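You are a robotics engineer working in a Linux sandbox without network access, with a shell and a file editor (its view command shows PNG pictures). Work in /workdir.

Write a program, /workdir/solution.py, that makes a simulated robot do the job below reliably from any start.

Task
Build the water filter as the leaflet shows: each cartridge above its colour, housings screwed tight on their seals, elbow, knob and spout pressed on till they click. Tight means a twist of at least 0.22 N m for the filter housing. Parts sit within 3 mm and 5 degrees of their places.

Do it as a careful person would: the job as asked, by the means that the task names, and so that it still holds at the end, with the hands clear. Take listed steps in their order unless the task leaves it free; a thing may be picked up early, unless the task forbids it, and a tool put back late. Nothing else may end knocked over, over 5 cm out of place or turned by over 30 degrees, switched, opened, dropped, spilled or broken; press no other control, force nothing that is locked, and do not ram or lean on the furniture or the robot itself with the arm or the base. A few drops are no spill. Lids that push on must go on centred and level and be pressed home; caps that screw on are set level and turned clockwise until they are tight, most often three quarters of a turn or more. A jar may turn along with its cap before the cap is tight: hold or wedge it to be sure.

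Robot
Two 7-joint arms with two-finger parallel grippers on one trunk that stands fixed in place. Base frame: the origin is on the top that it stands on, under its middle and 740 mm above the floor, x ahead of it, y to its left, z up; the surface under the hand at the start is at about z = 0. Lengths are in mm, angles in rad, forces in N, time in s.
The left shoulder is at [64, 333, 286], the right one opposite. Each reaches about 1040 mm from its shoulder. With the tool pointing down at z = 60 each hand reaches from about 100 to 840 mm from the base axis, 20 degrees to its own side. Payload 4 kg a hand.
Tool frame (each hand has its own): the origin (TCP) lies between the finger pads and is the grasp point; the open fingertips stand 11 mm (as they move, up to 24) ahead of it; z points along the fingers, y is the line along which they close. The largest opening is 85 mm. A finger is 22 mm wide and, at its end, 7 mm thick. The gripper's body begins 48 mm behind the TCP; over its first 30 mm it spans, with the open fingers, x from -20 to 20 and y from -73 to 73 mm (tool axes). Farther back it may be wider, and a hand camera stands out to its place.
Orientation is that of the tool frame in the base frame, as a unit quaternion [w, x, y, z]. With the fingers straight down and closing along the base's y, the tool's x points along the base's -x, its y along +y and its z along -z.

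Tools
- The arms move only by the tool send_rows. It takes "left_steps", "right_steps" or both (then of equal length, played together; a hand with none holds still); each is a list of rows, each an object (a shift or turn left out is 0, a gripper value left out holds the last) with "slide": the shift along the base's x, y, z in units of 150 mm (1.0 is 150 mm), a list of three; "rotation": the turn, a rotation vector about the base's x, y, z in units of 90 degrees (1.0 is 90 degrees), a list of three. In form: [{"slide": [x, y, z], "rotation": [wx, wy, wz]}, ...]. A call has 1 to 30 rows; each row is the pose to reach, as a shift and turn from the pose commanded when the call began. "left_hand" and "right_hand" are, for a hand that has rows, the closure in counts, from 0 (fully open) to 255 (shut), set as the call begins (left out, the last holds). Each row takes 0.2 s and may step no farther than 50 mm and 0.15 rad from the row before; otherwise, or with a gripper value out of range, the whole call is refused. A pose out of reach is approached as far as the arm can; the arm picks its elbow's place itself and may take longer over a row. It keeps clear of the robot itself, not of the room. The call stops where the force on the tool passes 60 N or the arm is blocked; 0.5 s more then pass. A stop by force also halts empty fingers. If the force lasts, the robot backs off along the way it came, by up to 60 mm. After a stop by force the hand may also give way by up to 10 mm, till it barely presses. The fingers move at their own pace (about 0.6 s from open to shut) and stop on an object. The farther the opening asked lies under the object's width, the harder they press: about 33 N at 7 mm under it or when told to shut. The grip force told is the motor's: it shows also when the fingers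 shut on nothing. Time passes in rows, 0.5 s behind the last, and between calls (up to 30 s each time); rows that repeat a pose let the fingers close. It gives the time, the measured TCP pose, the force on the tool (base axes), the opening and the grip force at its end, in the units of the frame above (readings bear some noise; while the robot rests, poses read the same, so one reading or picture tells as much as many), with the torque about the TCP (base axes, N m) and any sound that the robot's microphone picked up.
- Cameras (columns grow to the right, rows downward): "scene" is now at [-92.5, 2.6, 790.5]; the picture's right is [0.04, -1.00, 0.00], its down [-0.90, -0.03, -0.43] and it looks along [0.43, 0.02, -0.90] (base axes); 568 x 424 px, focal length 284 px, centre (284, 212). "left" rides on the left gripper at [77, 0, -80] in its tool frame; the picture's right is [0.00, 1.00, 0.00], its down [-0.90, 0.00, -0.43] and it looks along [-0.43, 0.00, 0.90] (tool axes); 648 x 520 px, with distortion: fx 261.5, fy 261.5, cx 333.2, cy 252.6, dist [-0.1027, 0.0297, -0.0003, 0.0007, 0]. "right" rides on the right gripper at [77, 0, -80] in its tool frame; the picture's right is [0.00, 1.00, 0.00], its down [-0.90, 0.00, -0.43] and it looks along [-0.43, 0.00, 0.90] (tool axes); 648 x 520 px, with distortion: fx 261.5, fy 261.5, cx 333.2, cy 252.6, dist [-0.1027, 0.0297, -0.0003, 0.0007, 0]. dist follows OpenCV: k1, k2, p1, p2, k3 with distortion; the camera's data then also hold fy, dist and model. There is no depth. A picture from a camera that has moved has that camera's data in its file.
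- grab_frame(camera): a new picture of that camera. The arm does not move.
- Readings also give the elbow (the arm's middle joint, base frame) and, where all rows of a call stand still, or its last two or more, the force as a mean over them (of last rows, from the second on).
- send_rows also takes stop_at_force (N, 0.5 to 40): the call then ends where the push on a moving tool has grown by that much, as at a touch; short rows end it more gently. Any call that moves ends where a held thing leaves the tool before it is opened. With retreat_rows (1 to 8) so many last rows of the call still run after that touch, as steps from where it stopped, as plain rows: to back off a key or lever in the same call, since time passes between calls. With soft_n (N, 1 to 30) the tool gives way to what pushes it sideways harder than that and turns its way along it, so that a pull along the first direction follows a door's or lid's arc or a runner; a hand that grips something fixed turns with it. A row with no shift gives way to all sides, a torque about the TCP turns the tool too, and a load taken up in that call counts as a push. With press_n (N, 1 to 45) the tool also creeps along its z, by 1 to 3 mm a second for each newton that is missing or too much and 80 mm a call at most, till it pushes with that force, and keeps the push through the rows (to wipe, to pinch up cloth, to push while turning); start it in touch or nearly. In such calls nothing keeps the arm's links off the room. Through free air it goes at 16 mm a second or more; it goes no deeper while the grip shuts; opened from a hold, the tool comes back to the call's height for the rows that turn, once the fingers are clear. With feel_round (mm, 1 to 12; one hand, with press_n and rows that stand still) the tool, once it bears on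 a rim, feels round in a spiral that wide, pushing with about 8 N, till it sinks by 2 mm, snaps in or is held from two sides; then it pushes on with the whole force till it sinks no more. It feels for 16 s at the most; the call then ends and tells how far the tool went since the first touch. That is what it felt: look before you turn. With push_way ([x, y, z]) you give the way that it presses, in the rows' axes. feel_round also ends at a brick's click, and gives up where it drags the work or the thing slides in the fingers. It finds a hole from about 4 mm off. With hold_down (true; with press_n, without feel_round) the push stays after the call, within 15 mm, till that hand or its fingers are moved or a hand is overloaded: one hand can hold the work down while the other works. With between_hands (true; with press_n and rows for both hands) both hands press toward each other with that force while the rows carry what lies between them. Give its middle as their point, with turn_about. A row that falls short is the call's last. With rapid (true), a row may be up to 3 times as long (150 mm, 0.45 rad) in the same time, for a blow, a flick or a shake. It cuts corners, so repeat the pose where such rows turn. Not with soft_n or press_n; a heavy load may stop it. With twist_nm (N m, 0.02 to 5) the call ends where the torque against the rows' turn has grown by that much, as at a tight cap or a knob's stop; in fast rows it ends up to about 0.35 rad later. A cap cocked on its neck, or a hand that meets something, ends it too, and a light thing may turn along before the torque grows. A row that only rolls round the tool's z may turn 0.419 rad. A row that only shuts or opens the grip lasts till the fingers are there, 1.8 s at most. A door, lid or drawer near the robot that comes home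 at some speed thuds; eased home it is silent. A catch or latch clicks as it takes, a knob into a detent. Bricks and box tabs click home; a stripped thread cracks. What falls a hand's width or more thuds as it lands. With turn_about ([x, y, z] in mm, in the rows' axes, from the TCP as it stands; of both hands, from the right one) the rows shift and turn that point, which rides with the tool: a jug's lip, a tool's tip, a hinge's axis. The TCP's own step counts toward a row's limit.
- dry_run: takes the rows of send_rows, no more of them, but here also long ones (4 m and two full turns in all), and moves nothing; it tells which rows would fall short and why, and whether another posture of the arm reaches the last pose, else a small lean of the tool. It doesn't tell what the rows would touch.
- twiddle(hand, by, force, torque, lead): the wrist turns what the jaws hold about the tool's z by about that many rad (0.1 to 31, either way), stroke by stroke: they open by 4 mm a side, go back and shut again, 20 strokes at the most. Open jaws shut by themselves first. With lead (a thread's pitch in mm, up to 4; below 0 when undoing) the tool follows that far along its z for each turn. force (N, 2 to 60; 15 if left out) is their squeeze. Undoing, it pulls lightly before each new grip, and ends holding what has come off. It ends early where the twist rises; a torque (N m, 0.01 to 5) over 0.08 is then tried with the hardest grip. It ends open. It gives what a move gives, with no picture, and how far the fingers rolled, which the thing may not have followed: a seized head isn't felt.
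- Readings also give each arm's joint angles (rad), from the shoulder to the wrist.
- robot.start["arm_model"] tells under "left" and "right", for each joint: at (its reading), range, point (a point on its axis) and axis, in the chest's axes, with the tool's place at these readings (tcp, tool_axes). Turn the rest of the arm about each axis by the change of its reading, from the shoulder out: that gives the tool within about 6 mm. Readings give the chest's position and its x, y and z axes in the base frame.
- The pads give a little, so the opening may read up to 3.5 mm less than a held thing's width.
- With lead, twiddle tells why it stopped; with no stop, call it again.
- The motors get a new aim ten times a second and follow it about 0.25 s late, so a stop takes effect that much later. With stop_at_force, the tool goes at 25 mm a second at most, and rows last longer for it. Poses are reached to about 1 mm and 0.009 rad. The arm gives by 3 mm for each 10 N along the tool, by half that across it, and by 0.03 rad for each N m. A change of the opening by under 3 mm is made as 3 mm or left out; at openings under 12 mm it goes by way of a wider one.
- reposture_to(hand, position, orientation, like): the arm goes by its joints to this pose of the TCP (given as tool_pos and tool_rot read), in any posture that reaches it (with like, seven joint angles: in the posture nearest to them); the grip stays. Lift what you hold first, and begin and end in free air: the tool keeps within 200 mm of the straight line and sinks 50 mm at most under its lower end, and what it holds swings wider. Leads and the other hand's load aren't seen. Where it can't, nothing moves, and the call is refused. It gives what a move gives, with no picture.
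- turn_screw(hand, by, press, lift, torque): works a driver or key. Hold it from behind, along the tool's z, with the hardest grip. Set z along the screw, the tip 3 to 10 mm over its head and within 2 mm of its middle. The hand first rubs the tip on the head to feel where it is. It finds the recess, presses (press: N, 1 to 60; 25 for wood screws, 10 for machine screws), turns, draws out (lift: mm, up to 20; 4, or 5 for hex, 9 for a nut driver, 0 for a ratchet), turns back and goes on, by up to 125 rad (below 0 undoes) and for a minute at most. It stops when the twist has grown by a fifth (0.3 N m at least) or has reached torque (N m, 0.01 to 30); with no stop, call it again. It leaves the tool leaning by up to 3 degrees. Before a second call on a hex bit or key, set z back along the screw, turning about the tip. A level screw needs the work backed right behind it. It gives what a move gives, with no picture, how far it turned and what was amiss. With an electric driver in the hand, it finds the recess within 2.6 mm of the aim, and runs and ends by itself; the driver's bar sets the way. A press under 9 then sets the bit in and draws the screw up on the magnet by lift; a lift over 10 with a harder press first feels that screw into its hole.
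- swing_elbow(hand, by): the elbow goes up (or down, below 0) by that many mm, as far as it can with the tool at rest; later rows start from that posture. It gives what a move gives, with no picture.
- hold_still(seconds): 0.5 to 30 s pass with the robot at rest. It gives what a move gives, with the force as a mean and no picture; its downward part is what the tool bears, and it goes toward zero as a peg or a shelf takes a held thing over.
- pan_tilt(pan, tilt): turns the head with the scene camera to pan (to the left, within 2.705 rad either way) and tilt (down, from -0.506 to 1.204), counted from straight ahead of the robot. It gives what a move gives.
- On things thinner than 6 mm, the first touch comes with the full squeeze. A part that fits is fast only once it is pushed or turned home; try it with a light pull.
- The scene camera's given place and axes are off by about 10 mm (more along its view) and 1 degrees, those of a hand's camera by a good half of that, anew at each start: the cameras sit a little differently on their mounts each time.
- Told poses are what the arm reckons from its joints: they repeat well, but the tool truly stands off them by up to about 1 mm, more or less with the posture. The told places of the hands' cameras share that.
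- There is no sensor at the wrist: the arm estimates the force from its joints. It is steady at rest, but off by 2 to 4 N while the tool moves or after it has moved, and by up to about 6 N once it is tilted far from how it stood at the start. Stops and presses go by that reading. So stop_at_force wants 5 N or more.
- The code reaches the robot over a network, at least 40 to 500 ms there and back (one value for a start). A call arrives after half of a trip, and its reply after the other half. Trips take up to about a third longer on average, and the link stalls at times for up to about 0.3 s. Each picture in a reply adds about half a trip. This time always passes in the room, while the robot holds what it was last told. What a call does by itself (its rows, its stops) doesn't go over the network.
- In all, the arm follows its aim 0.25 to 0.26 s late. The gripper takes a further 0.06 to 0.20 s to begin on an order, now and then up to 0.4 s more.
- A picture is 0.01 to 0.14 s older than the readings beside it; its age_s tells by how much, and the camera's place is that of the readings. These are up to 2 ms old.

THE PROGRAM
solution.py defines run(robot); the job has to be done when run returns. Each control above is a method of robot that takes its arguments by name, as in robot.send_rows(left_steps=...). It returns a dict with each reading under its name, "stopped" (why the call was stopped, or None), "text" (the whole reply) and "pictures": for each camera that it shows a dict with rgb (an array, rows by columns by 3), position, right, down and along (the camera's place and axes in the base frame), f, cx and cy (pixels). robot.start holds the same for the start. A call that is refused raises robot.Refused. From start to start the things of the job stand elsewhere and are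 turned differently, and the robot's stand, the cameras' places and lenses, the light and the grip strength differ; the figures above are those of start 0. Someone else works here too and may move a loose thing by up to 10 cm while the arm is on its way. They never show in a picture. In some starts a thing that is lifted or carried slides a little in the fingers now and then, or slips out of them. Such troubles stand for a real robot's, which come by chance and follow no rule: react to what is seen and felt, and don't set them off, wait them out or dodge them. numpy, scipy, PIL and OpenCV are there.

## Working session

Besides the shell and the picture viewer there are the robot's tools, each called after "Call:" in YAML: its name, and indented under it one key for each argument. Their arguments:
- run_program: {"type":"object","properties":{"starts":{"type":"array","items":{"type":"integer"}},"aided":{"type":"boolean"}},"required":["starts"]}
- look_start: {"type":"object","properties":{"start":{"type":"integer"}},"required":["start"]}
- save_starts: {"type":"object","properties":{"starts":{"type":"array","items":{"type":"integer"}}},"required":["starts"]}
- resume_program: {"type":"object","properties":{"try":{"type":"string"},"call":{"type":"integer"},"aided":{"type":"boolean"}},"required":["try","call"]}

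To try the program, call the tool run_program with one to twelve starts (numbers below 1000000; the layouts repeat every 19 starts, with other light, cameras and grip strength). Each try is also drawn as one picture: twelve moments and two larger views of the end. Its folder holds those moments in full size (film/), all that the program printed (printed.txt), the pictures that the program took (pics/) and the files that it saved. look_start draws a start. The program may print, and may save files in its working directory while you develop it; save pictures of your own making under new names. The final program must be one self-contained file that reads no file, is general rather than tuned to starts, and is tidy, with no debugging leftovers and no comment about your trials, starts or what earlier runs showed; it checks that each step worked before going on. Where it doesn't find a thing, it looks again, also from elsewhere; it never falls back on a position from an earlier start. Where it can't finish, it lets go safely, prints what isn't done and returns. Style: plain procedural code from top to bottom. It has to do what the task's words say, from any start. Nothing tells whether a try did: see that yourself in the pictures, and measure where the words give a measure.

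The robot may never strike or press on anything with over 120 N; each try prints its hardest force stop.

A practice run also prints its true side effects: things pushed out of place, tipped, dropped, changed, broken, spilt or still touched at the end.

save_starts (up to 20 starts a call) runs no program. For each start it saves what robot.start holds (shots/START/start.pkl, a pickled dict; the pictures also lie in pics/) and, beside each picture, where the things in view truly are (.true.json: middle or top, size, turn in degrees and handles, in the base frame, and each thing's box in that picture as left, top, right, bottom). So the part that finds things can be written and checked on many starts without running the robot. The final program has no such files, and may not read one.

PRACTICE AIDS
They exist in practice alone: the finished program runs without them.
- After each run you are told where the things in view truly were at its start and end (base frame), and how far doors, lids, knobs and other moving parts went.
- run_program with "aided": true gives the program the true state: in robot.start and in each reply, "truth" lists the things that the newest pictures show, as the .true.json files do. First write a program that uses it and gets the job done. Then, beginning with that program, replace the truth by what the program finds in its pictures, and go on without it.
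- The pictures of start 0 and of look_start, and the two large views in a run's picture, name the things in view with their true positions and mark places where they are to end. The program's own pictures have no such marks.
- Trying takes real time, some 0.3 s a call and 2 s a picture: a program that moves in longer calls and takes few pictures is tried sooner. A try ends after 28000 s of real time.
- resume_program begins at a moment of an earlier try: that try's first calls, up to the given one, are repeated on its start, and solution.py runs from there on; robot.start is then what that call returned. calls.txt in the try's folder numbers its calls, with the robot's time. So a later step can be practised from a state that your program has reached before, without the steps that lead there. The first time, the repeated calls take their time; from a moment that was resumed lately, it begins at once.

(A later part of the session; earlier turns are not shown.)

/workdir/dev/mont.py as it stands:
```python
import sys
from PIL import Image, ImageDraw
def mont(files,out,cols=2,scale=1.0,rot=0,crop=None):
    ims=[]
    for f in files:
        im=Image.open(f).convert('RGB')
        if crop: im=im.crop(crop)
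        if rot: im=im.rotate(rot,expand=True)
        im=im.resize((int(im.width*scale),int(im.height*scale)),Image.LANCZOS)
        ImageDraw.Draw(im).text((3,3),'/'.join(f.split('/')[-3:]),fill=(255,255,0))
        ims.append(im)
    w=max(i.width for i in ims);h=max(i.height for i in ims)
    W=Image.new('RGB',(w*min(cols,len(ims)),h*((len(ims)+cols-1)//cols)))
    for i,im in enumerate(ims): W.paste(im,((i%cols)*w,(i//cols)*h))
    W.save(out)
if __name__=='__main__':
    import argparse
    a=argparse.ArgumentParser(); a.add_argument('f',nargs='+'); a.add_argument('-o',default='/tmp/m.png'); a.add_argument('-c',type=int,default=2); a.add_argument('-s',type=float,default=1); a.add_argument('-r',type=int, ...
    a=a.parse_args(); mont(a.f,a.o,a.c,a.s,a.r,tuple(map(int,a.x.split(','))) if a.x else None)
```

```bash
cd /workdir/runs/069_start160; ls pics/*.png | xargs -n1 basename | tr '\n' ' ' | cut -c1-3500
```

```text
000_left.png 000_right.png 000_scene.png 016_scene.png 018_scene.png 027_right.png 032_right.png 045_right.png 050_right.png 067_right.png 079_right.png 1000_left.png 1014_left.png 1021_left.png 1027_left.png 1033_left.png 1034_left.png 1044_left.png 1046_left.png 1049_left.png 104_left.png 1051_left.png 1063_left.png 1066_left.png 1072_left.png 1092_right.png 1094_right.png 1097_right.png 1099_right.png 1117_right.png 1120_right.png 1137_right.png 1144_right.png 1152_right.png 1160_right.png 1161_right.png 122_left.png 134_left.png 139_left.png 151_left.png 181_left.png 197_left.png 205_left.png 207_left.png 212_left.png 214_left.png 218_left.png 221_left.png 231_left.png 232_left.png 236_left.png 238_left.png 244_left.png 246_left.png 249_left.png 252_left.png 262_left.png 263_left.png 277_right.png 279_right.png 285_right.png 287_right.png 290_right.png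 293_right.png 303_right.png 304_right.png 308_right.png 310_right.png 313_right.png 316_right.png 321_right.png 324_right.png 332_right.png 346_left.png 348_left.png 351_left.png 353_left.png 358_left.png 361_left.png 369_left.png 373_left.png 375_left.png 378_left.png 380_left.png 385_left.png 388_left.png 395_left.png 408_left.png 410_left.png 413_left.png 415_left.png 427_left.png 430_left.png 437_left.png 446_left.png 448_left.png 451_left.png 453_left.png 458_left.png 461_left.png 501_left.png 510_left.png 512_left.png 515_left.png 517_left.png 531_left.png 535_left.png 542_left.png 555_left.png 557_left.png 560_left.png 562_left.png 568_left.png 571_left.png 610_left.png 619_left.png 621_left.png 624_left.png 632_left.png 640_left.png 647_left.png 651_left.png 656_left.png 658_left.png 661_left.png 663_left.png 678_left.png 681_left.png 687_left.png 702_right.png 705_right.png 708_right.png 710_right.png 719_right.png 722_right.png 729_right.png 743_left.png 745_left.png 748_left.png 750_left.png 756_left.png 759_left.png 798_left.png 805_left.png 807_left.png 810_left.png 812_left.png 817_left.png 820_left.png 831_left.png 846_right.png 848_right.png 851_right.png 853_right.png 865_right.png 868_right.png 874_right.png 887_right.png 889_right.png 892_right.png 894_right.png 903_right.png 909_right.png 918_right.png 924_right.png 938_left.png 940_left.png 943_left.png 945_left.png 957_left.png 960_left.png 966_left.png 974_left.png 976_left.png 979_left.png 981_left.png 997_left.png 
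```

```bash
cd /workdir/runs/069_start160/pics; python ../../../dev/mont.py 332_right.png 361_left.png 388_left.png 430_left.png -o /tmp/m160.png -c 2 -r 180; python ../../../dev/mont.py 1160_right.png 1161_right.png 1152_right.png 1137_right.png -o /tmp/m160b.png -c 2 -r 180
```

```text
(no output)
```

View /tmp/m160.png

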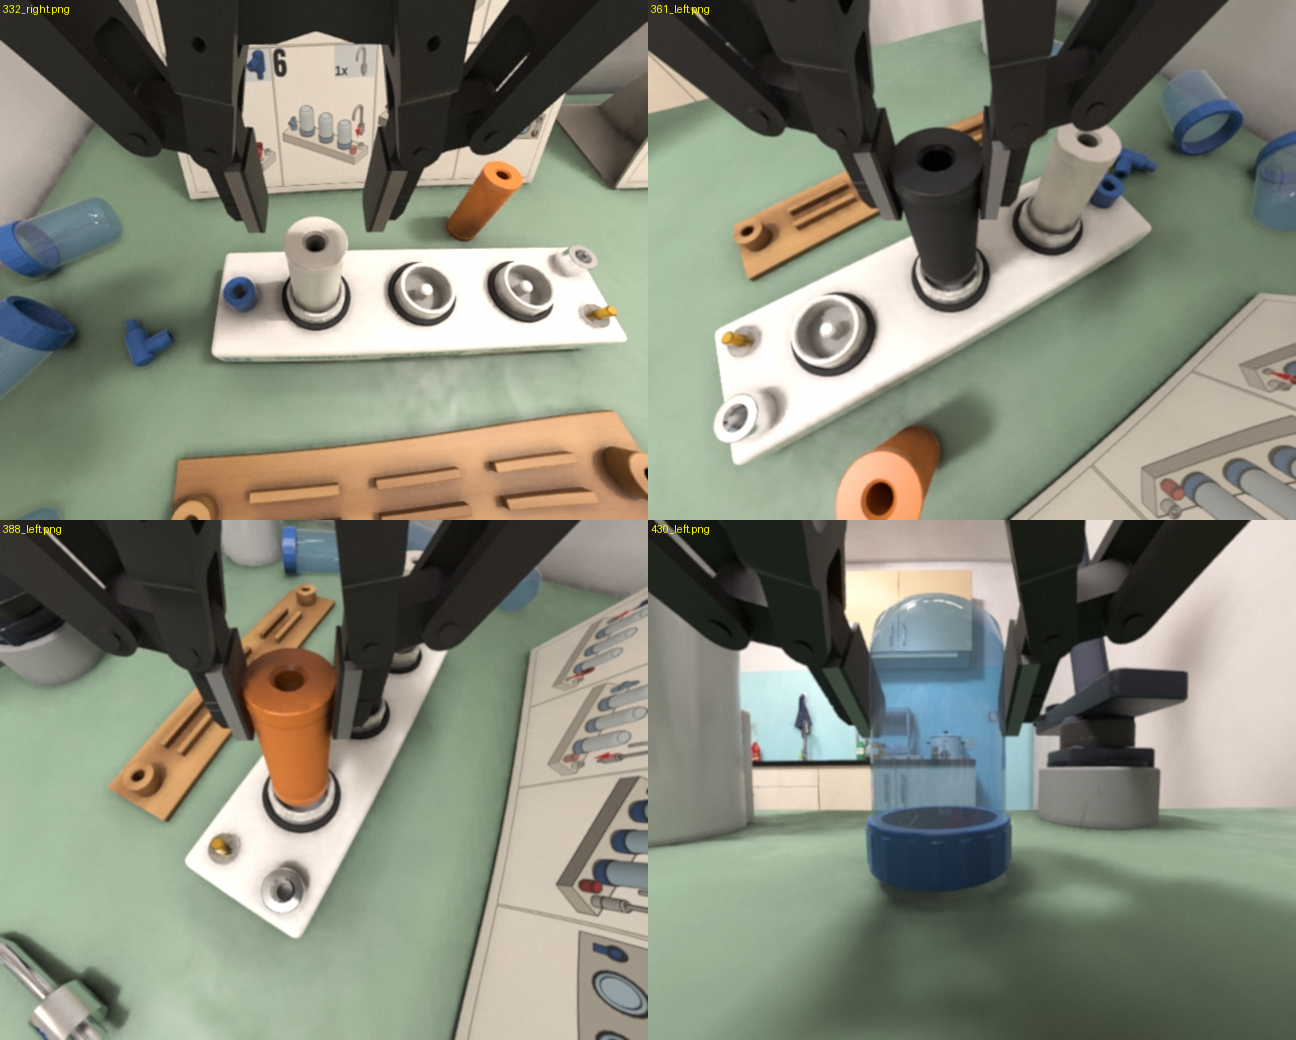

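View /tmp/m160b.png

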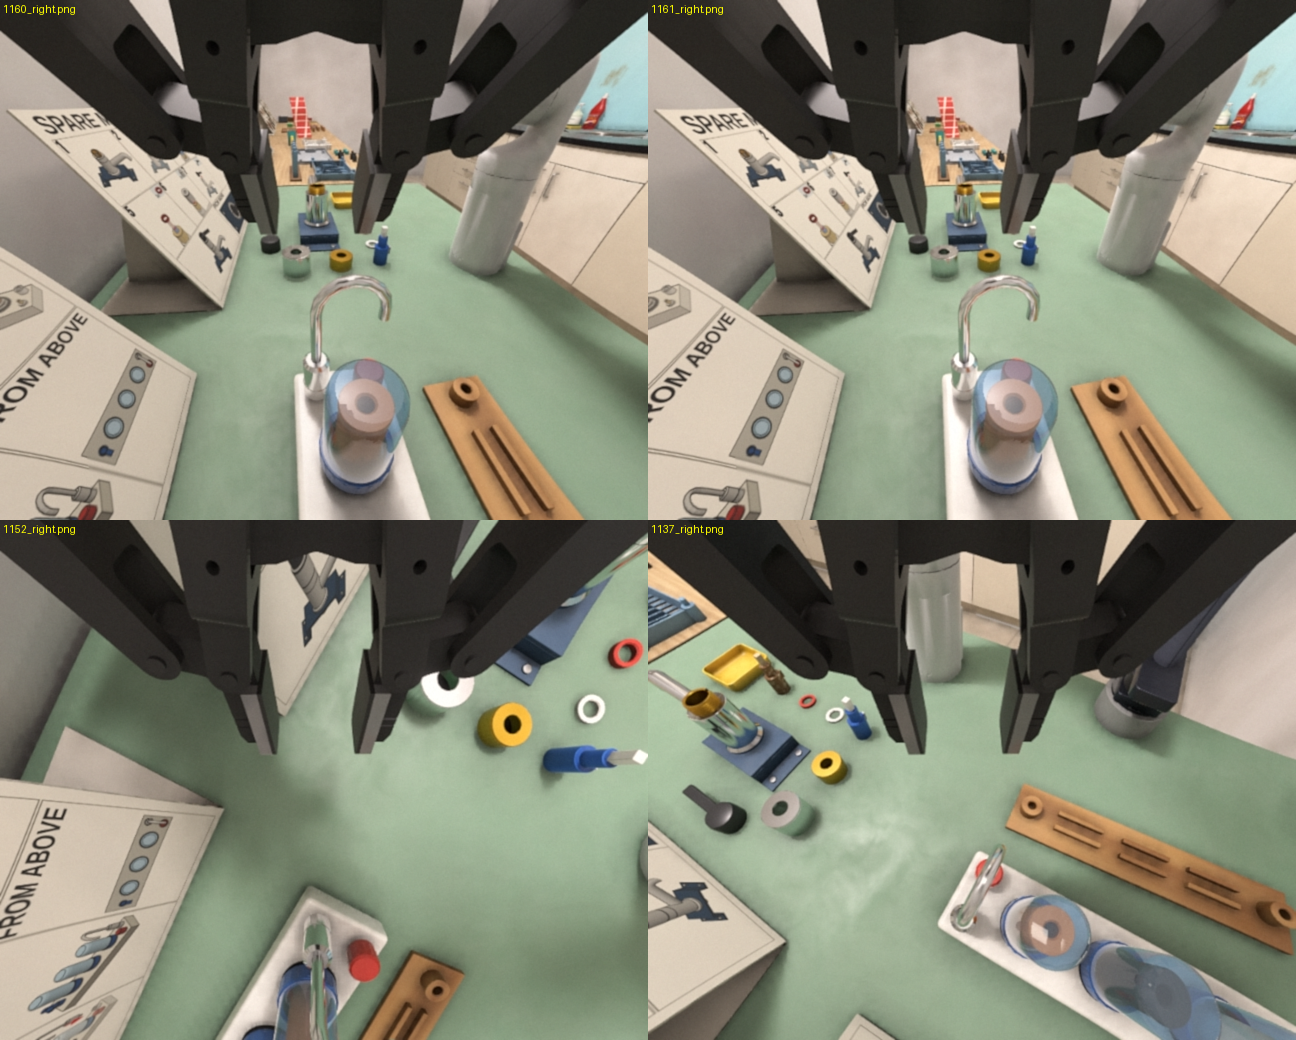

